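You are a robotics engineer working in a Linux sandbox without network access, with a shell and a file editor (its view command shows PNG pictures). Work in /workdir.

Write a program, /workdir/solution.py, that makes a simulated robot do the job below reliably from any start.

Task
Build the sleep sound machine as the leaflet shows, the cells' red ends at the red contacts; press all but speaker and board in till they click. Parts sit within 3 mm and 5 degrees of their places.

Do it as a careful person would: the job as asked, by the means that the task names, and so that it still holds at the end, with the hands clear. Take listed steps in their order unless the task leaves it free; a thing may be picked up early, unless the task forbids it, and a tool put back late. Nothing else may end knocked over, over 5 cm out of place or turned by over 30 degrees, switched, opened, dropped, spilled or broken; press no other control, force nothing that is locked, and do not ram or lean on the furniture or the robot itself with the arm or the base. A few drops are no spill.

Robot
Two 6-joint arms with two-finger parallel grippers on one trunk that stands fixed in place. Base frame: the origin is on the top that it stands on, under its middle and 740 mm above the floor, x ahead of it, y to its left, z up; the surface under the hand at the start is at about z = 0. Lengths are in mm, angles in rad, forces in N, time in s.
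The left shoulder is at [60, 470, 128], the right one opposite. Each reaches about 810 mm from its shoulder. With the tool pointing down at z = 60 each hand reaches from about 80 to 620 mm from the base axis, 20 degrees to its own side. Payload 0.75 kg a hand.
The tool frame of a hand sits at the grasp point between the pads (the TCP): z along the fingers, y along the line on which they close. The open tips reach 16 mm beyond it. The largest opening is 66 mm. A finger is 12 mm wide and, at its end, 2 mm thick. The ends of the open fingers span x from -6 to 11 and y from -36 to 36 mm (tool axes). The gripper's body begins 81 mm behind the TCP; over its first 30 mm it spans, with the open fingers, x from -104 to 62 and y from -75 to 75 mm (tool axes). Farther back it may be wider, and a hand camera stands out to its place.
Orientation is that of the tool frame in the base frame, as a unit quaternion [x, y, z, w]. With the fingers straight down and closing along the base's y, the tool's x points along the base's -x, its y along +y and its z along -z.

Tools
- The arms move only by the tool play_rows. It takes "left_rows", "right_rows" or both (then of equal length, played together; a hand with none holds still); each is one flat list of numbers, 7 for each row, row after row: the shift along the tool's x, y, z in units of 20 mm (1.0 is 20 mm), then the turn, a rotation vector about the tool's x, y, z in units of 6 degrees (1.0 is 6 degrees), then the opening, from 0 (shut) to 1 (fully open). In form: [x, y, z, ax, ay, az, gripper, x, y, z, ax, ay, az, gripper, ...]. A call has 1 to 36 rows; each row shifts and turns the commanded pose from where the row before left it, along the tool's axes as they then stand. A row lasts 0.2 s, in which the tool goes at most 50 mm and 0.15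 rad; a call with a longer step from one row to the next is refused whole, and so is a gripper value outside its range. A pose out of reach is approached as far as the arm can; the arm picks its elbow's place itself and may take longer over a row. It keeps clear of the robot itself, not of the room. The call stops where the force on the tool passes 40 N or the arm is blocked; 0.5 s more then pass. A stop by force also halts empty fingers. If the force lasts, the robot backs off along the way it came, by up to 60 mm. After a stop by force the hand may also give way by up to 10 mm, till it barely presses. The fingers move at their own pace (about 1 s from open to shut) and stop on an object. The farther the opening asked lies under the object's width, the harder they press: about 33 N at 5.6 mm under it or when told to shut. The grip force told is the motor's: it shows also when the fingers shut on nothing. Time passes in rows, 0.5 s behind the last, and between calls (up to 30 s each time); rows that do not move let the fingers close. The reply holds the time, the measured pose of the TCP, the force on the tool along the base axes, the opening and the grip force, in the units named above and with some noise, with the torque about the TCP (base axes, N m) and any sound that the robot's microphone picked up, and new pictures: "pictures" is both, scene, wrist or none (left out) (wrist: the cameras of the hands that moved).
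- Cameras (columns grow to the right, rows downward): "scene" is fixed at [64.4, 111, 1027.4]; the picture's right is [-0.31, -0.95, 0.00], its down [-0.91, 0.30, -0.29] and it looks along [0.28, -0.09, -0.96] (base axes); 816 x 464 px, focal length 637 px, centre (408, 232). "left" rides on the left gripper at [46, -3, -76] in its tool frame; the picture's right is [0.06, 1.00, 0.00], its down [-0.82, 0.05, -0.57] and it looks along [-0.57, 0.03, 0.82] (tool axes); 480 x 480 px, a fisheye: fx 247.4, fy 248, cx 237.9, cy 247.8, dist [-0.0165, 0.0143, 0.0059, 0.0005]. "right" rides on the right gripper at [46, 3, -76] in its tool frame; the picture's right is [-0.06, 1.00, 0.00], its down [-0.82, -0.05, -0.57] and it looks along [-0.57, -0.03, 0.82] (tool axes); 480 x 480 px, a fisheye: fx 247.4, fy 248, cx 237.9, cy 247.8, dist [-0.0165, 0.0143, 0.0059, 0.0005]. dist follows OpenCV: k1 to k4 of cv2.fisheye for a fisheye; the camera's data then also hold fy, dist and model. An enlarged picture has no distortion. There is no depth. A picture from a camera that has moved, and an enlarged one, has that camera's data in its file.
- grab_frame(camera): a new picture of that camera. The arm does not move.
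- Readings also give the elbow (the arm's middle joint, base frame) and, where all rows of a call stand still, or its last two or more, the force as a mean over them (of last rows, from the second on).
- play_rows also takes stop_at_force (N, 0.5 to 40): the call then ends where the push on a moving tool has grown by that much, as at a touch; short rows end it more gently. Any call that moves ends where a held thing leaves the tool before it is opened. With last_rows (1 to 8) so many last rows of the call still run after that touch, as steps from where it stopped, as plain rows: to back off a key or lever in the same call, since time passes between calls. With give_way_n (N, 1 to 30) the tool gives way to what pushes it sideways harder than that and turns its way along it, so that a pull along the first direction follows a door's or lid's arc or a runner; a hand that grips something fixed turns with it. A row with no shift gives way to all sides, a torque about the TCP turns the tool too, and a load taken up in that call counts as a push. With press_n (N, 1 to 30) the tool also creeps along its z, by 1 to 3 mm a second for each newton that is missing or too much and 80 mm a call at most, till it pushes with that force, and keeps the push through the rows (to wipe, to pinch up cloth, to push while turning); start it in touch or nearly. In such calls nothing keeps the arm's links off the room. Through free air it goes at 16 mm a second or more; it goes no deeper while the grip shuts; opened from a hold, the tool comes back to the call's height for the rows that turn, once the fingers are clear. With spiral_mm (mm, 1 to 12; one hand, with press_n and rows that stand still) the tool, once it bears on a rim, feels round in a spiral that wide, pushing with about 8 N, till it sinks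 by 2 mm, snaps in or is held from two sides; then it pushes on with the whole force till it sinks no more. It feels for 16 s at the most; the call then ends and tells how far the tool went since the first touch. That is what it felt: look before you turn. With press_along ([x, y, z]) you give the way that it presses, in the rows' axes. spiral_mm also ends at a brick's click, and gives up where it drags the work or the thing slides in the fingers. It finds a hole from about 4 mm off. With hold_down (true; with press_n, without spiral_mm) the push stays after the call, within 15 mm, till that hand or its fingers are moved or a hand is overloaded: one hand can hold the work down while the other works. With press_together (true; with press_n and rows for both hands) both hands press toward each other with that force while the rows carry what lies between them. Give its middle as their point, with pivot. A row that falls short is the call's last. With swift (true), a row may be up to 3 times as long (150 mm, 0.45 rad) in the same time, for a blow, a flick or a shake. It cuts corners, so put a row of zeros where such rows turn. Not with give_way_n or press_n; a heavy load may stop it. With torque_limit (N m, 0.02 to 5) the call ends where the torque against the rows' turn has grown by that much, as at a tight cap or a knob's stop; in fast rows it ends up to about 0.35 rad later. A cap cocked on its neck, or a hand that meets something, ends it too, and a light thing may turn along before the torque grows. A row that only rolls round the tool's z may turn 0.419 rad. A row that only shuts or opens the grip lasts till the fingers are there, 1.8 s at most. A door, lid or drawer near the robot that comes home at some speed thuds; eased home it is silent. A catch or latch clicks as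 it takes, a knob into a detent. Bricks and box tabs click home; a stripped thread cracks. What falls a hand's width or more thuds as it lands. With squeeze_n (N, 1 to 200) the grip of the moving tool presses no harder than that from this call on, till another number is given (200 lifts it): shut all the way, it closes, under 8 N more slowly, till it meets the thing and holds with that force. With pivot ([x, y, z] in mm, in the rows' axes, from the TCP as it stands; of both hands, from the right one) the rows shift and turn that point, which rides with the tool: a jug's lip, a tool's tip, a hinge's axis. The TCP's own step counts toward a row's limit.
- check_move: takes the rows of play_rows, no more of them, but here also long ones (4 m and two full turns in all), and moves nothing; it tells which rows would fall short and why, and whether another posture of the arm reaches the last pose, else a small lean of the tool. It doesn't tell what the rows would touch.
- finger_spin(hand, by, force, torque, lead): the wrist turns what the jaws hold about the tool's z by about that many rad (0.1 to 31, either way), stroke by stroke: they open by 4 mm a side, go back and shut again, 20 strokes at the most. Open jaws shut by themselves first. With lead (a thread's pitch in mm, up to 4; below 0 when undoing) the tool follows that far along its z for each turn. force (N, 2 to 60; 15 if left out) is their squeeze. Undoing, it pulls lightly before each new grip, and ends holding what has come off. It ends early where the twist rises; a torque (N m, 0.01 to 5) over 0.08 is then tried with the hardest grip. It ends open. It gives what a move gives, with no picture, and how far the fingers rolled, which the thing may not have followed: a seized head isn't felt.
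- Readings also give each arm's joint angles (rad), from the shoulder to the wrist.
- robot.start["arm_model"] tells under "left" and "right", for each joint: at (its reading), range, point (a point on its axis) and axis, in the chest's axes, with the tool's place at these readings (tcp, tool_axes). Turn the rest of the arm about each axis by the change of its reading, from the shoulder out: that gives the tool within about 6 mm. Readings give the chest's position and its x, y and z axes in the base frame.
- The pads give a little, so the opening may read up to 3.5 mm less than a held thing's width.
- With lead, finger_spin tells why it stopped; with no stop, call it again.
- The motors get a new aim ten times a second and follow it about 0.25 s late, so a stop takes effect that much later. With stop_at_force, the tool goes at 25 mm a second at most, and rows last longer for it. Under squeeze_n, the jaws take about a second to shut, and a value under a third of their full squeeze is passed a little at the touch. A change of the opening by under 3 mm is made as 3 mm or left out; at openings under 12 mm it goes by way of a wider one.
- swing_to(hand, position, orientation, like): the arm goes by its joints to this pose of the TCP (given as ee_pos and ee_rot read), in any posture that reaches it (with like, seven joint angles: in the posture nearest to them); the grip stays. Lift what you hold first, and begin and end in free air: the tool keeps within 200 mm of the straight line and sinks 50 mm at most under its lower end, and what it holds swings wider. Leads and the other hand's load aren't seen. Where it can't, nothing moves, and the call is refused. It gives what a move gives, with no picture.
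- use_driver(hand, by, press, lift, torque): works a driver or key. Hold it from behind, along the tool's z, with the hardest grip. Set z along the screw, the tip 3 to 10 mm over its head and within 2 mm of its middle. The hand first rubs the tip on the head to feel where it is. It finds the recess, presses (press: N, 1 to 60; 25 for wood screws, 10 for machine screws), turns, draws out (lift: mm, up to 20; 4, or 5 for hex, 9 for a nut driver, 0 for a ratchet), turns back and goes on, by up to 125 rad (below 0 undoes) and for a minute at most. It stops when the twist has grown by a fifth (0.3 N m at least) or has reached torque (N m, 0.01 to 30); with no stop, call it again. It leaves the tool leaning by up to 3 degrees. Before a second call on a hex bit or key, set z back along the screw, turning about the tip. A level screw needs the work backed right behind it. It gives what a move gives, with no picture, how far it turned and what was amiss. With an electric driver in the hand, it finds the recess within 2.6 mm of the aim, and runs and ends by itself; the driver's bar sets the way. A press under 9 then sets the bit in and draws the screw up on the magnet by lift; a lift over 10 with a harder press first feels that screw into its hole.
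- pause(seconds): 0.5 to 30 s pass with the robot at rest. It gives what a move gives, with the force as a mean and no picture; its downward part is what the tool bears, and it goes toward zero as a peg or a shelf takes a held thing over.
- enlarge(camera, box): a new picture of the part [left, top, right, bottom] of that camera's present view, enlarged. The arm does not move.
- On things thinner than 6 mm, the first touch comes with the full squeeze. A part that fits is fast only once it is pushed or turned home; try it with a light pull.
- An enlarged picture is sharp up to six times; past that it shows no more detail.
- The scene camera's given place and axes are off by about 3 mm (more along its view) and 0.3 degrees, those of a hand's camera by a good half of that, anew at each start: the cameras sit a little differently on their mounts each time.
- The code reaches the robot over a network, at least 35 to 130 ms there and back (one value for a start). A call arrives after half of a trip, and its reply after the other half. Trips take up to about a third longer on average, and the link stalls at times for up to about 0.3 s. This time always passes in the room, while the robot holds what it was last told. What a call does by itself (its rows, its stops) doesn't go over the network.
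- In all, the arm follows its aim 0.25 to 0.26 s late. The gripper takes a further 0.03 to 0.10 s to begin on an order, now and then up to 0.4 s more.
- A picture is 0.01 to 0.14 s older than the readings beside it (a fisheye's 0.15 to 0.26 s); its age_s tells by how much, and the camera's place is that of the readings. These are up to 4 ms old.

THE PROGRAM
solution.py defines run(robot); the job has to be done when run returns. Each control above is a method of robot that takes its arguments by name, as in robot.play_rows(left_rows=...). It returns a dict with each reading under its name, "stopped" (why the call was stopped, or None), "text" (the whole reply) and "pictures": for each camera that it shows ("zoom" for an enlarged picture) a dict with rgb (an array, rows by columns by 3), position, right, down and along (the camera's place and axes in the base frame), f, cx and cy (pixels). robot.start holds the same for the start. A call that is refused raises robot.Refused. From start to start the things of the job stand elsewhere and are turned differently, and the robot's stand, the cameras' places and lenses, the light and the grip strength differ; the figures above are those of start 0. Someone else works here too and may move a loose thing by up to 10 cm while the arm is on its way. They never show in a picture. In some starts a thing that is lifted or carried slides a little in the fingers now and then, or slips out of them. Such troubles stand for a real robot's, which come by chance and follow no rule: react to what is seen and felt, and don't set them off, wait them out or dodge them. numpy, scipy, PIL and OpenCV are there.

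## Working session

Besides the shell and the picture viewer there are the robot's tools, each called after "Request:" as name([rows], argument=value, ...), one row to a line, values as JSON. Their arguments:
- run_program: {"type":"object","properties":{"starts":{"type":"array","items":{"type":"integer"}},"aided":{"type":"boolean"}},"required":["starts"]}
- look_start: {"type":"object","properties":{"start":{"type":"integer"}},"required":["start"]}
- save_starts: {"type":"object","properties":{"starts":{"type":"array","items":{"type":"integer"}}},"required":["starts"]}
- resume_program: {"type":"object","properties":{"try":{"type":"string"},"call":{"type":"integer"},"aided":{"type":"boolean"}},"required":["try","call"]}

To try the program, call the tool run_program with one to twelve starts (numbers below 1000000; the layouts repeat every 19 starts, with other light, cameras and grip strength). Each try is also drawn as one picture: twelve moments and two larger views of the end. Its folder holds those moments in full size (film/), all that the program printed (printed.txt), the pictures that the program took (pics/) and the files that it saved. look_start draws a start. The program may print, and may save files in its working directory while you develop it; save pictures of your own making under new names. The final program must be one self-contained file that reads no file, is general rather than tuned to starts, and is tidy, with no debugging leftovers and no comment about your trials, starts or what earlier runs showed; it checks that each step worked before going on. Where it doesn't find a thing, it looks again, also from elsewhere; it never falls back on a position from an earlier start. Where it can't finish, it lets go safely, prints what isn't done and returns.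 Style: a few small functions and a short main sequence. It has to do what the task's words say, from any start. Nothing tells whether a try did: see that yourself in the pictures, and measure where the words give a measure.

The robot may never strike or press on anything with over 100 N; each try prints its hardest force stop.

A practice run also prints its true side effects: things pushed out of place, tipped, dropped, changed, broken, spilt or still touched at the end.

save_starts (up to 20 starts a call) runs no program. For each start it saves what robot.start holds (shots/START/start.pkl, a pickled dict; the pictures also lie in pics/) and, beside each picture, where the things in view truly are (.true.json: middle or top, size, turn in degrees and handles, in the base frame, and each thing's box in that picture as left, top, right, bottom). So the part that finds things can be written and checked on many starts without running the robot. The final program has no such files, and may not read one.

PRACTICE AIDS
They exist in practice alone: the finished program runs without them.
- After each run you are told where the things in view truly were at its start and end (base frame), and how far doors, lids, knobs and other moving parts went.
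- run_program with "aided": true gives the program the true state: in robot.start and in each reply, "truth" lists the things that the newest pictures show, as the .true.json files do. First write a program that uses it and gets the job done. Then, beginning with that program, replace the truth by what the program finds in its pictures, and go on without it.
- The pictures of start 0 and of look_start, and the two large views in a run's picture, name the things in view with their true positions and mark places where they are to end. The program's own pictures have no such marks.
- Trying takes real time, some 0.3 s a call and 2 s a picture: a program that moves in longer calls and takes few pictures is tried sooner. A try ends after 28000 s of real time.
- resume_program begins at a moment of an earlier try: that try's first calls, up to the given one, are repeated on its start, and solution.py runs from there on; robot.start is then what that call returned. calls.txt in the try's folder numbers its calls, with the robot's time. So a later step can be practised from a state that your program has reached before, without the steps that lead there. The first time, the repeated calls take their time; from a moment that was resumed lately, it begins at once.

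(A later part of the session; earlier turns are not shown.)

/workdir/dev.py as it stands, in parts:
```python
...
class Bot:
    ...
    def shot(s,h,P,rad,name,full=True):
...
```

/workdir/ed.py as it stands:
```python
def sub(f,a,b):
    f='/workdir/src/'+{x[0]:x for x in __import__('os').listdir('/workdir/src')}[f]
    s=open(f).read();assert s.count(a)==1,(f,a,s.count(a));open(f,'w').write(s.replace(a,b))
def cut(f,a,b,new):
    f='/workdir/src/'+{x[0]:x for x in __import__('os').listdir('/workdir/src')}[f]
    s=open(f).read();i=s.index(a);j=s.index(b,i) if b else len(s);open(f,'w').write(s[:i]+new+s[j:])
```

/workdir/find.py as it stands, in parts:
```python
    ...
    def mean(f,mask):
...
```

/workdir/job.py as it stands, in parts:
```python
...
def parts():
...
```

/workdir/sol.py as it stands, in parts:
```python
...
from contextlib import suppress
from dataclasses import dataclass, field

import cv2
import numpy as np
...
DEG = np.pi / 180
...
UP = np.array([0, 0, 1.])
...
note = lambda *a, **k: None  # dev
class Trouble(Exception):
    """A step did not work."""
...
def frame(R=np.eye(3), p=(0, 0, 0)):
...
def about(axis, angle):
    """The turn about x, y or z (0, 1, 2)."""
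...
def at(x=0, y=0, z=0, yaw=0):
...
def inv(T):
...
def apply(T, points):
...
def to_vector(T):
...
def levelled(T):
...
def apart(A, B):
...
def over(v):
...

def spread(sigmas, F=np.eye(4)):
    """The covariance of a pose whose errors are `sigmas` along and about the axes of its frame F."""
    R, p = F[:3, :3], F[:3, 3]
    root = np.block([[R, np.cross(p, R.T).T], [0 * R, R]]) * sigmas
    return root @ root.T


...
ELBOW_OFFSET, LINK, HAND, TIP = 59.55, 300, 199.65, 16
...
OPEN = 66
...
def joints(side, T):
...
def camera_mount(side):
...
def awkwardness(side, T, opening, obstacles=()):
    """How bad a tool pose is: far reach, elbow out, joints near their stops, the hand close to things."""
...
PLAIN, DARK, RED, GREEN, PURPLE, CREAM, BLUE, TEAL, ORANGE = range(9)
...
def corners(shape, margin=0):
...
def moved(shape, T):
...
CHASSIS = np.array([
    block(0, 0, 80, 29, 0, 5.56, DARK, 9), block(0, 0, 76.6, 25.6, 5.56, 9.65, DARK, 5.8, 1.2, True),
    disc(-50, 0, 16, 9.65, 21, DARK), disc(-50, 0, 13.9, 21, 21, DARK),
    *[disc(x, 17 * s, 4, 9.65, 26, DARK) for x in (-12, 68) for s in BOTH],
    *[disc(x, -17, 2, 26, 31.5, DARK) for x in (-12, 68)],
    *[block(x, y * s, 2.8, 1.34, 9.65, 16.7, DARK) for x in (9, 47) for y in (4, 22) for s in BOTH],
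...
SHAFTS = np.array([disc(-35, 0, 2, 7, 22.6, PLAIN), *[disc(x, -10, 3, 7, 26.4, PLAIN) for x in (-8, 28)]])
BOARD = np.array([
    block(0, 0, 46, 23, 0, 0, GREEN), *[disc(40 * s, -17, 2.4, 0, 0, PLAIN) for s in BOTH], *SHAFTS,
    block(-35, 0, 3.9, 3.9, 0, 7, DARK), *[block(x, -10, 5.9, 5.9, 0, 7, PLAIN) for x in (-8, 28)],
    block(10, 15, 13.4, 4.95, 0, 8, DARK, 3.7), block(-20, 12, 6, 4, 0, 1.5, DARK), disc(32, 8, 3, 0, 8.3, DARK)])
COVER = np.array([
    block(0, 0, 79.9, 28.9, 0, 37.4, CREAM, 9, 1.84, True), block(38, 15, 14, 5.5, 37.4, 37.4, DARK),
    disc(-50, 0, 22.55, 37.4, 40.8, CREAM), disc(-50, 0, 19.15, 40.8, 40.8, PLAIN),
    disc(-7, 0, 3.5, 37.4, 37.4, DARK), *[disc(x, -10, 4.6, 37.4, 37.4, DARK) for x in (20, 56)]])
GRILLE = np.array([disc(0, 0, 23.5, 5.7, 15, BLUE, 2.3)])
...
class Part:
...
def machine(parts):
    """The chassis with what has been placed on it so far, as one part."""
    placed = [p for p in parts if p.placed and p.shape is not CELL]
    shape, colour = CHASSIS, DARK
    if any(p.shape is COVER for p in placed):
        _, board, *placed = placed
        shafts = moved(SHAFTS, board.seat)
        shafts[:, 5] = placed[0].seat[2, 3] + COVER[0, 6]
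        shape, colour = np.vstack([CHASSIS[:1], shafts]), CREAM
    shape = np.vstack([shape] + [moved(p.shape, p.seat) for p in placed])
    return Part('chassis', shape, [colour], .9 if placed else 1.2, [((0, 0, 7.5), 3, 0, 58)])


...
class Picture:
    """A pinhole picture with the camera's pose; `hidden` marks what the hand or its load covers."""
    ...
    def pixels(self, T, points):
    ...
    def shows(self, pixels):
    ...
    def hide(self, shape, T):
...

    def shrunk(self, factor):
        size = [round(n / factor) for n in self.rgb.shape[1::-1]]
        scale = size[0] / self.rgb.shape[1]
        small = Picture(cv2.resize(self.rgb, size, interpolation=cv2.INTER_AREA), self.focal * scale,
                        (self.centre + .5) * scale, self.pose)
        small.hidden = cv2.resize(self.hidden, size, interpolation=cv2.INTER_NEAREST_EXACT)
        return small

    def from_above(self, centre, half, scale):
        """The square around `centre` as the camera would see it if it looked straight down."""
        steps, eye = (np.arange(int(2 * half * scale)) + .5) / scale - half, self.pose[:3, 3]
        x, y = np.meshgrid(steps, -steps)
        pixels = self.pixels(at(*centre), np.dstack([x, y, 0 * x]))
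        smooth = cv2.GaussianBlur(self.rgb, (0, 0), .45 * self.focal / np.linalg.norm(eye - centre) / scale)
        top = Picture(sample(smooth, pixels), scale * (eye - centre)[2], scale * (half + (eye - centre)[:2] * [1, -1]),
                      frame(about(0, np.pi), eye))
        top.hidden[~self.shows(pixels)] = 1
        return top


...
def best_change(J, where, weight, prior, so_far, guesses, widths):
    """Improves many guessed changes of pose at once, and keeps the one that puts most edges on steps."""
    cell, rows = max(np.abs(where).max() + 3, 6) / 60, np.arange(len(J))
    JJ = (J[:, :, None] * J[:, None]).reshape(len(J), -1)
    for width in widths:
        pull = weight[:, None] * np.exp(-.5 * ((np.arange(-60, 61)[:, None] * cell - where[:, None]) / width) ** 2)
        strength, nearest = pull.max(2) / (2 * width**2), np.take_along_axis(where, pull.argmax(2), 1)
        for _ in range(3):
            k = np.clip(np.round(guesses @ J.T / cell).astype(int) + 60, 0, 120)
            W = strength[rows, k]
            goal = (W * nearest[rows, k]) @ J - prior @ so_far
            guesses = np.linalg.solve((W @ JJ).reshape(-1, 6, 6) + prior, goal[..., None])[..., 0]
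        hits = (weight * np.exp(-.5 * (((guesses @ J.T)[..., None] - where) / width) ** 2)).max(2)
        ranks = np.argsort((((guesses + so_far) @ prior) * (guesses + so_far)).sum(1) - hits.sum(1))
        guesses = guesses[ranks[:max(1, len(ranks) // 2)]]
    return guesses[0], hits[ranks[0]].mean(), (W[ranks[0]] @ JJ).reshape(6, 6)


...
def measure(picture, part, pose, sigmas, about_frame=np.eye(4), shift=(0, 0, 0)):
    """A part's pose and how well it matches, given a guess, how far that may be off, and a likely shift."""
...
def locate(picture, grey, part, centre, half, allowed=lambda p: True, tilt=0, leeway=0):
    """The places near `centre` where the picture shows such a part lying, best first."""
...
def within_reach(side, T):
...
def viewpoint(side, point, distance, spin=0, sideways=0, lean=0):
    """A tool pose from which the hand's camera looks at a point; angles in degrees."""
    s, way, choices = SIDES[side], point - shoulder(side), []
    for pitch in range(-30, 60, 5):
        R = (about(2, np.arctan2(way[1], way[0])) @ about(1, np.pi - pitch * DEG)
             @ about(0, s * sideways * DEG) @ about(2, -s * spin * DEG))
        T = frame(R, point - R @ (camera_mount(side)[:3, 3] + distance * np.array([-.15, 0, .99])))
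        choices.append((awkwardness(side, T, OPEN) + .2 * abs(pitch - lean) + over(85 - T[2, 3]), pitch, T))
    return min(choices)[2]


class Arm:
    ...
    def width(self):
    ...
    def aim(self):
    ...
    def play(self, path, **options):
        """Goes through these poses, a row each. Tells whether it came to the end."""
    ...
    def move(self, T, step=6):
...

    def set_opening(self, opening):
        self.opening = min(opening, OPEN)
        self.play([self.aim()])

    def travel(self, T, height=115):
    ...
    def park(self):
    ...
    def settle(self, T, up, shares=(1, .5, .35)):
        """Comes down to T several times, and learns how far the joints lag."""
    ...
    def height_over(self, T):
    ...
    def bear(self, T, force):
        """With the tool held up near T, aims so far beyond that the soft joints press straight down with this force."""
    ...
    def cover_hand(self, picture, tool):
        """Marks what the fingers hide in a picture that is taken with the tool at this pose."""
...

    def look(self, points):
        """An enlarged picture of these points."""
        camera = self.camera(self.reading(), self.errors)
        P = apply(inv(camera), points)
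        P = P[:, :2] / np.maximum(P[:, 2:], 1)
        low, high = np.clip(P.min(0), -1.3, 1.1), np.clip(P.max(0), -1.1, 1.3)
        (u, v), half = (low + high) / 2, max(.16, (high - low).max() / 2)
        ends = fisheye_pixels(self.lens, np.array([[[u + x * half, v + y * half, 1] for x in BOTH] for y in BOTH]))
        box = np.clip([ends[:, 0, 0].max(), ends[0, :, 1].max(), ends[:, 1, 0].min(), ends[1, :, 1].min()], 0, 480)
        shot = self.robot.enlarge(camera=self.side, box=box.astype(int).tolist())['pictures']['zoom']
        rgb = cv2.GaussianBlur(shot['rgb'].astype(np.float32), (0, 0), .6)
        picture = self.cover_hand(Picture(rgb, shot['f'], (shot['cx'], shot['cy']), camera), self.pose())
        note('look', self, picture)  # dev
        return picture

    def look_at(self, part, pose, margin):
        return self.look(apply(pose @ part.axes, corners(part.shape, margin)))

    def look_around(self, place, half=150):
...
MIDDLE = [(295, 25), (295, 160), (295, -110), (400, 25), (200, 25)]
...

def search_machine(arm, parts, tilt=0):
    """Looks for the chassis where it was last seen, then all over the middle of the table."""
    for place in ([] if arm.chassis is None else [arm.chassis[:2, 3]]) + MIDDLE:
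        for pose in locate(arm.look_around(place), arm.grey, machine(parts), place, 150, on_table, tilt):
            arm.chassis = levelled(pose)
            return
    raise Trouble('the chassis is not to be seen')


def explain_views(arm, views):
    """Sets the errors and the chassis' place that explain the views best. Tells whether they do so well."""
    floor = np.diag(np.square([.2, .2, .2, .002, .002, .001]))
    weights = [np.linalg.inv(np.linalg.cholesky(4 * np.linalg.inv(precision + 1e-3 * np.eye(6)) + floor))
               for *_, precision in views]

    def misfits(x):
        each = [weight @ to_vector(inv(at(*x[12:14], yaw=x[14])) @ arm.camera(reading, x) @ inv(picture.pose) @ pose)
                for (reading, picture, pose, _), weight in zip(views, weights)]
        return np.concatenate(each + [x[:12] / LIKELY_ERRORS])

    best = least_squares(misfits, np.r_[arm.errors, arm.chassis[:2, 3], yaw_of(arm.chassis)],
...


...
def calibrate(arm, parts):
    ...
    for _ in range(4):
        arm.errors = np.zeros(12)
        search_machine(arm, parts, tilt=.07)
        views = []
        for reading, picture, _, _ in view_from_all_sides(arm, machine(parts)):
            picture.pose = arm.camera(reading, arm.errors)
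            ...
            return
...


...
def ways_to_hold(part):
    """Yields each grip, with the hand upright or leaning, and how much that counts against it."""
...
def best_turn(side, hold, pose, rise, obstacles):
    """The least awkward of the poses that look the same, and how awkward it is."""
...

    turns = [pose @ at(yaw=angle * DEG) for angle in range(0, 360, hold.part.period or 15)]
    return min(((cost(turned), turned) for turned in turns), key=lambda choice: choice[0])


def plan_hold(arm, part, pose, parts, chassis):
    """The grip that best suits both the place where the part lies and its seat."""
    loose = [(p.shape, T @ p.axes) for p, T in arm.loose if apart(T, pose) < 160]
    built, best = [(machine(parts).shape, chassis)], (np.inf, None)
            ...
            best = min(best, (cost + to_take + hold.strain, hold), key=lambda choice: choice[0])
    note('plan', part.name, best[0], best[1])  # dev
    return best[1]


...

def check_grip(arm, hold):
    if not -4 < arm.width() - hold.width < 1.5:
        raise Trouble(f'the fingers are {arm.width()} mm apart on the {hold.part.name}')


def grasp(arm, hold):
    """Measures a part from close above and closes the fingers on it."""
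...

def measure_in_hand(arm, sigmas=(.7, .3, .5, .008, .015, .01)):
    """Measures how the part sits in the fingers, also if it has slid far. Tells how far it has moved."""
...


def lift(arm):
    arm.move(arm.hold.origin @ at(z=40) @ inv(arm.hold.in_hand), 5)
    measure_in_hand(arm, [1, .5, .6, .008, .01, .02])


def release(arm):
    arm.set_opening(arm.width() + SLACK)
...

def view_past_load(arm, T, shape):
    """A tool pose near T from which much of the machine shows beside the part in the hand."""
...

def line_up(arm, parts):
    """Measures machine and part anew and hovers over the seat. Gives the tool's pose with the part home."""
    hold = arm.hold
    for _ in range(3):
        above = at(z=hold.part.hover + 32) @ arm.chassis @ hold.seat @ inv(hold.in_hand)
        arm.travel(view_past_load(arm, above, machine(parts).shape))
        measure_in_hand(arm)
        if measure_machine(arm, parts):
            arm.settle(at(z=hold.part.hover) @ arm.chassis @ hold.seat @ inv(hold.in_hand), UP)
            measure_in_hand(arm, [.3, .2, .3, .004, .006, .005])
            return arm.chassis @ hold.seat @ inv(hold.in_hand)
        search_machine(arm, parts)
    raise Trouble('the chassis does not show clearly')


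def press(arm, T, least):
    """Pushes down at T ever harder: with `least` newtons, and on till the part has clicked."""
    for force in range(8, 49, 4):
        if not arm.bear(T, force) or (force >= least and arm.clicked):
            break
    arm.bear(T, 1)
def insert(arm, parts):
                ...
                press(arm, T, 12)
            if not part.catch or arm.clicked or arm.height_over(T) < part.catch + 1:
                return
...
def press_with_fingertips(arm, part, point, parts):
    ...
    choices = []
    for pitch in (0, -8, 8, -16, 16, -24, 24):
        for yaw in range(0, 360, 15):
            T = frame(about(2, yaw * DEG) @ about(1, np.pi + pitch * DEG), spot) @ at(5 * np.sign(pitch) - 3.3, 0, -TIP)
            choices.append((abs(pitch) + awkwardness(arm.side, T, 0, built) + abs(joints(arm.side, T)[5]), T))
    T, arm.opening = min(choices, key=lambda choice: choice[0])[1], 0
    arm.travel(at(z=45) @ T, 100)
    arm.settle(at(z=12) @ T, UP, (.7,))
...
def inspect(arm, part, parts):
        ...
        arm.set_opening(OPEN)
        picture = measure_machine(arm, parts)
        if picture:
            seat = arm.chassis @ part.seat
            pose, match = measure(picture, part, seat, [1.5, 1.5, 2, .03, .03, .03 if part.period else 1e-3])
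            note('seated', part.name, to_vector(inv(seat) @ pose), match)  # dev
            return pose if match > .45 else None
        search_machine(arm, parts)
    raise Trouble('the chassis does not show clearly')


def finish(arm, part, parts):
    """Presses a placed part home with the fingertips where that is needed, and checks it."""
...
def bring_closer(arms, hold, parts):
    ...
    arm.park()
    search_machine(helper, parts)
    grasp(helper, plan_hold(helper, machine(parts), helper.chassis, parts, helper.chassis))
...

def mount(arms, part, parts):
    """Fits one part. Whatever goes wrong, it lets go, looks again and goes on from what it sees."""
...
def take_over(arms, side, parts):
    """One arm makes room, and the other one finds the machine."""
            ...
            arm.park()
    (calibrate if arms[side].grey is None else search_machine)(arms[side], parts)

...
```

```bash
cd /workdir; cp -r src src_v2; cat > p.py <<'E'
from ed import *
cut('c','    def shrunk','    def from_above','''    def shrunk(self, point, most):
        """The picture with at most so many pixels to a millimetre at this point."""
        scale = min(1, most * np.linalg.norm(point - self.pose[:3, 3]) / self.focal)
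        size = [round(n * scale) for n in self.rgb.shape[1::-1]]
        scale = size[0] / self.rgb.shape[1]
        small = Picture(cv2.resize(self.rgb, size, interpolation=cv2.INTER_AREA), self.focal * scale,
                        (self.centre + .5) * scale, self.pose)
        small.hidden = cv2.resize(self.hidden, size, interpolation=cv2.INTER_NEAREST_EXACT)
        return small

''')
sub('d','''    def look(self, points):
        """An enlarged picture of these points."""''','''    def look(self, points, target=None):
        """An enlarged picture of these points. The hand's load counts as in the way, unless it is the target."""''')
sub('d','''        picture = self.cover_hand(Picture(rgb, shot['f'], (shot['cx'], shot['cy']), camera), self.pose())
        note('look', self, picture)  # dev
        return picture
''','''        picture = Picture(rgb, shot['f'], (shot['cx'], shot['cy']), camera).shrunk(np.mean(points, 0), 6)
        if self.hold and self.hold.part is not target:
            picture.hide(self.hold.part.shape, self.pose() @ self.hold.in_hand @ self.hold.part.axes)
        note('look', self, picture)  # dev
        return self.cover_hand(picture, self.pose())
''')
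sub('d',"corners(part.shape, margin)))","corners(part.shape, margin)), part)")
cut('b','    shape, colour = CHASSIS, DARK',None,'''    shape, colours = CHASSIS, [DARK] + [GREEN for p in placed if p.shape is BOARD]
    if any(p.shape is COVER for p in placed):
        _, board, *placed = placed
        shafts = moved(SHAFTS, board.seat)
        shafts[:, 5] = placed[0].seat[2, 3] + COVER[0, 6]
        shape, colours = np.vstack([CHASSIS[:1], shafts]), [CREAM] + [BLUE for p in placed if p.shape is GRILLE]
    shape = np.vstack([shape] + [moved(p.shape, p.seat) for p in placed])
    return Part('chassis', shape, colours, .9 if placed else 1.2, [((0, 0, 6), 3.5, 0, 58)])


''')
cut('e','def search_machine','def explain_views','''def sightings(arm, parts, tilt=0):
    """Yields where the machine seems to be: around its last place first, then all over the middle of the table."""
    for place in ([] if arm.chassis is None else [arm.chassis[:2, 3]]) + MIDDLE:
        yield from map(levelled, locate(arm.look_around(place), arm.grey, machine(parts), place, 150, on_table, tilt))
    raise Trouble('the chassis is not to be seen')


def view_past_load(arm, chassis, parts):
    """A tool pose over the seat from which much of the machine shows beside the part in the hand."""
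    hold, points, choices = arm.hold, apply(chassis, corners(machine(parts).shape)), []
    choose_seat(arm.side, hold, parts, chassis)
    T = at(z=hold.part.hover + 32) @ chassis @ hold.seat @ inv(hold.in_hand)
    picture = arm.cover_hand(Picture(np.zeros((200, 200, 3)), 85, (100, 100), camera_mount(arm.side)), np.eye(4))
    picture.hide(hold.part.shape, hold.in_hand @ hold.part.axes)
    for x, y in product((0, -35, -70), (0, -40, 40, -80, 80)):
        view = within_reach(arm.side, at(*T[:2, :3] @ [x, y, 0]) @ T)
        shown = picture.shows(picture.pixels(inv(view), points)).mean()
        choices.append((.3 * np.hypot(x, y) + awkwardness(arm.side, view, OPEN) - 100 * min(shown, .7), view))
    return least(choices)[1]


def measure_machine(arm, parts):
    """Measures the machine from close by, and searches for it if it is not where it was. Gives the picture."""
    whole = machine(parts)
    for tried, pose in enumerate(chain([arm.chassis], sightings(arm, parts))):
        if arm.hold:
            arm.travel(view_past_load(arm, pose, parts))
        else:
            arm.travel(viewpoint(arm.side, pose[:3, 3] + [0, 0, 25], 160, 60, 0, 15), 100)
            arm.set_opening(OPEN)
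        picture = arm.look_at(whole, pose, 10)
        for doubt in (5, 5, .7):
            pose, match = measure(picture, whole, levelled(pose), [doubt, doubt, .4, .003, .003, .012 * doubt])
        if match > (.42 if tried else .55):
            arm.chassis = pose
            return picture


''')
sub('e','''        arm.errors = np.zeros(12)
        search_machine(arm, parts, tilt=.07)
        views = []
''','''        arm.errors, views = np.zeros(12), []
        arm.chassis = next(sightings(arm, parts, tilt=.07))
''')
sub('a','from dataclasses import dataclass, field\n','from dataclasses import dataclass, field\nfrom itertools import chain, product\n')
sub('a','''def spread(''','''def least(choices):
    """The choice whose first item, its cost, is the least."""
    return min(choices, key=lambda choice: choice[0])


def spread(''')
sub('d','''+ over(85 - T[2, 3]), pitch, T))
    return min(choices)[2]''','''+ over(85 - T[2, 3]), T))
    return least(choices)[1]''')
sub('e','''    return min(((cost(turned), turned) for turned in turns), key=lambda choice: choice[0])
''','''    return least((cost(turned), turned) for turned in turns)


def choose_seat(side, hold, parts, chassis):
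    built = [(machine(parts).shape, chassis)]
    hold.strain, seat = best_turn(side, hold, chassis @ hold.part.seat, hold.part.hover + 25, built)
    hold.seat = inv(chassis) @ seat
''')
cut('e','    loose = [(p.shape, T @ p.axes) for p, T in arm.loose if apart',"    note('plan'",'''    loose, best = [(p.shape, T @ p.axes) for p, T in arm.loose if apart(T, pose) < 160], (np.inf, None)
    for cost, hold in ways_to_hold(part):
        if cost < best[0]:
            to_take, hold.origin = best_turn(arm.side, hold, pose, 30, loose)
            choose_seat(arm.side, hold, parts, chassis)
            best = least([best, (cost + to_take + hold.strain, hold)])
''')
sub('e','if not -4 < arm.width() - hold.width < 1.5:','if not .8 * hold.width - 1 < arm.width() < hold.width + 1.5:')
sub('e','''    check_grip(arm, hold)
    arm.hold = hold
''','''    check_grip(arm, hold)
''')
cut('e','def measure_in_hand','def release','''def measure_in_hand(arm, hold, way=UP, swing=.08):
    """Measures how the part sits in the fingers, also if it has slid some way or swung. Tells whether it shows."""
    check_grip(arm, hold)
    before, pads = arm.pose() @ hold.in_hand, inv(hold.in_hand) @ hold.pads
    picture = arm.look_at(hold.part, before, 10)
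    slid, _ = measure(picture.shrunk(before[:3, 3], 3), hold.part, before, [.5, .3, .4, .01, swing, .02], pads, 4 * way)
    (pose, match), (other, other_match) = [measure(picture, hold.part, T, [.5, .3, .4, .008, .015, .01], pads)
                                           for T in (before, slid)]
    note('slid', match, other_match, to_vector(inv(pads) @ inv(before) @ other @ pads))  # dev
    if other_match > 1.1 * match + .03:
        pose, match = other, other_match
    note('held', to_vector(inv(pads) @ inv(before) @ pose @ pads), match)  # dev
    hold.in_hand = inv(arm.pose()) @ pose
    return match > .3


def lift(arm, hold):
    if not measure_in_hand(arm, hold, np.cross(arm.pose()[:3, 1], UP), .02):
        raise Trouble('it does not sit in the fingers as it should')
    arm.hold = hold
    arm.move(hold.origin @ at(z=40) @ inv(hold.in_hand), 5)
    measure_in_hand(arm, hold)


''')
cut('e','def view_past_load(arm, T','def press(','''def line_up(arm, parts):
    """Measures machine and part anew and hovers over the seat. Gives the tool's pose with the part home."""
    hold = arm.hold
    measure_machine(arm, parts)
    measure_in_hand(arm, hold)
    arm.settle(at(z=hold.part.hover) @ arm.chassis @ hold.seat @ inv(hold.in_hand), UP)
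    if not measure_in_hand(arm, hold):
        raise Trouble('it no longer sits in the fingers as it should')
    return arm.chassis @ hold.seat @ inv(hold.in_hand)


def looks_seated(arm):
    """Whether the held part is down in its seat, and has not just been pushed up in the fingers."""
    measure_in_hand(arm, arm.hold)
    part, off = arm.hold.part, (arm.pose() @ arm.hold.in_hand - arm.chassis @ arm.hold.seat)[:3, 3]
    note('off', off)  # dev
    return np.hypot(*off[:2]) < 3 and off[2] < (part.catch + 1.5 if part.catch else part.proud)


''')
sub('e','''def press(arm, T, least):
    """Pushes down at T ever harder: with `least` newtons, and on till the part has clicked."""''','''def press(arm, T, firm):
    """Pushes down at T ever harder: with `firm` newtons at least, and on till the part has clicked."""''')
sub('e','force >= least and','force >= firm and')
sub('e','if not part.catch or arm.clicked or arm.height_over(T) < part.catch + 1:','if arm.clicked or looks_seated(arm):')
sub('e','''    for pitch in (0, -8, 8, -16, 16, -24, 24):
        for yaw in range(0, 360, 15):
            T = frame(about(2, yaw * DEG) @ about(1, np.pi + pitch * DEG), spot) @ at(5 * np.sign(pitch) - 3.3, 0, -TIP)
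            choices.append((abs(pitch) + awkwardness(arm.side, T, 0, built) + abs(joints(arm.side, T)[5]), T))
    T, arm.opening = min(choices, key=lambda choice: choice[0])[1], 0
''','''    for pitch, yaw in product(range(-24, 25, 8), range(0, 360, 15)):
        T = frame(about(2, yaw * DEG) @ about(1, np.pi + pitch * DEG), spot) @ at(5 * np.sign(pitch) - 3.3, 0, -TIP)
        choices.append((abs(pitch) + awkwardness(arm.side, T, 0, built) + abs(joints(arm.side, T)[5]), T))
    T, arm.opening = least(choices)[1], 0
''')
cut('e','''    for _ in range(3):
        arm.travel(viewpoint(arm.side, arm.chassis[:3, 3] + [0, 0, 25]''','def finish','''    picture = measure_machine(arm, parts)
    seat = arm.chassis @ part.seat
    pose, match = measure(picture, part, seat, [1.5, 1.5, 2, .03, .03, .03 if part.period else 1e-3])
    note('seated', part.name, to_vector(inv(seat) @ pose), match)  # dev
    return pose if match > .45 else None


''')
cut('e','    search_machine(helper, parts)','def mount','''    measure_machine(helper, parts)
    with suppress(Trouble):
        grasp(helper, plan_hold(helper, machine(parts), helper.chassis, parts, helper.chassis))
        T = shift @ helper.aim()
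        helper.move(T, 2)
        helper.bear(T, 3)
    release(helper)
    take_over(arms, arm.side, parts)


''')
sub('e','lift(arm)\n                insert','lift(arm, hold)\n                insert')
sub('e','else search_machine)','else measure_machine)')
sub('d','''    def set_opening(self, opening):
        self.opening = min(opening, OPEN)
        self.play([self.aim()])''','''    def set_opening(self, opening):
        self.opening = min(opening, OPEN)
        self.play([self.aim()])''')
E
python3 p.py; grep -n "search_machine\|least" src/*.py
cat > exp6.py <<'E'
def patch(sol):
    import numpy as np
    old=sol.mount
    def mount(arms,part,parts):
        old(arms,part,parts);arm=arms[part.side];i=parts.index(part)
        if i in (1,2,3,4,5,8):
            for a in ([arm] if i!=3 else [arm,arms['right']]):
                if a is not arm: arm.park()
                place=a.chassis[:2,3]+np.random.default_rng().uniform(-90,90,2);place[0]=np.clip(place[0],200,400)
                f=sol.locate(a.look_around(place),a.grey,sol.machine(parts),place,150,sol.on_table)
                print('SEARCH',i,[(sol.to_vector(sol.inv(a.chassis)@T)*[1,1,1,0,0,57.3]).round()[[0,1,5]].tolist() for T in f])
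                if a is not arm: a.park()
    sol.mount=mount
E
python3 mk.py dev - exp6.py
```

```text
src/a_geometry.py:14:from scipy.optimize import least_squares
src/a_geometry.py:84:def least(choices):
src/a_geometry.py:85:    """The choice whose first item, its cost, is the least."""
src/b_parts.py:7:# Each colour's direction in (log red / green, log blue / green) from the table's grey, and its least strength.
src/b_parts.py:70:    least_match: float       # below this a sighting is not trusted
src/c_vision.py:204:    (a, b, least), hue = HUES[colour], chroma(rgb) - grey
src/c_vision.py:206:    return np.clip(1.5 * np.minimum(along / least, 2 - across / (.3 * np.abs(along) + .03)) - 1, 0, 1)
src/c_vision.py:258:        if colour_match + edge_match > part.least_match - leeway and all(apart(pose, T) > 10 for _, T in found):
src/d_arm.py:35:    return least(choices)[1]
src/e_job.py:37:    return least(choices)[1]
src/e_job.py:68:    best = least_squares(misfits, np.r_[arm.errors, arm.chassis[:2, 3], yaw_of(arm.chassis)],
src/e_job.py:155:    """The least awkward of the poses that look the same, and how awkward it is."""
src/e_job.py:162:    return least((cost(turned), turned) for turned in turns)
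src/e_job.py:178:            best = least([best, (cost + to_take + hold.strain, hold)])
src/e_job.py:300:    """Pushes down at T ever harder: with `firm` newtons at least, and on till the part has clicked."""
src/e_job.py:330:    T, arm.opening = least(choices)[1], 0
```

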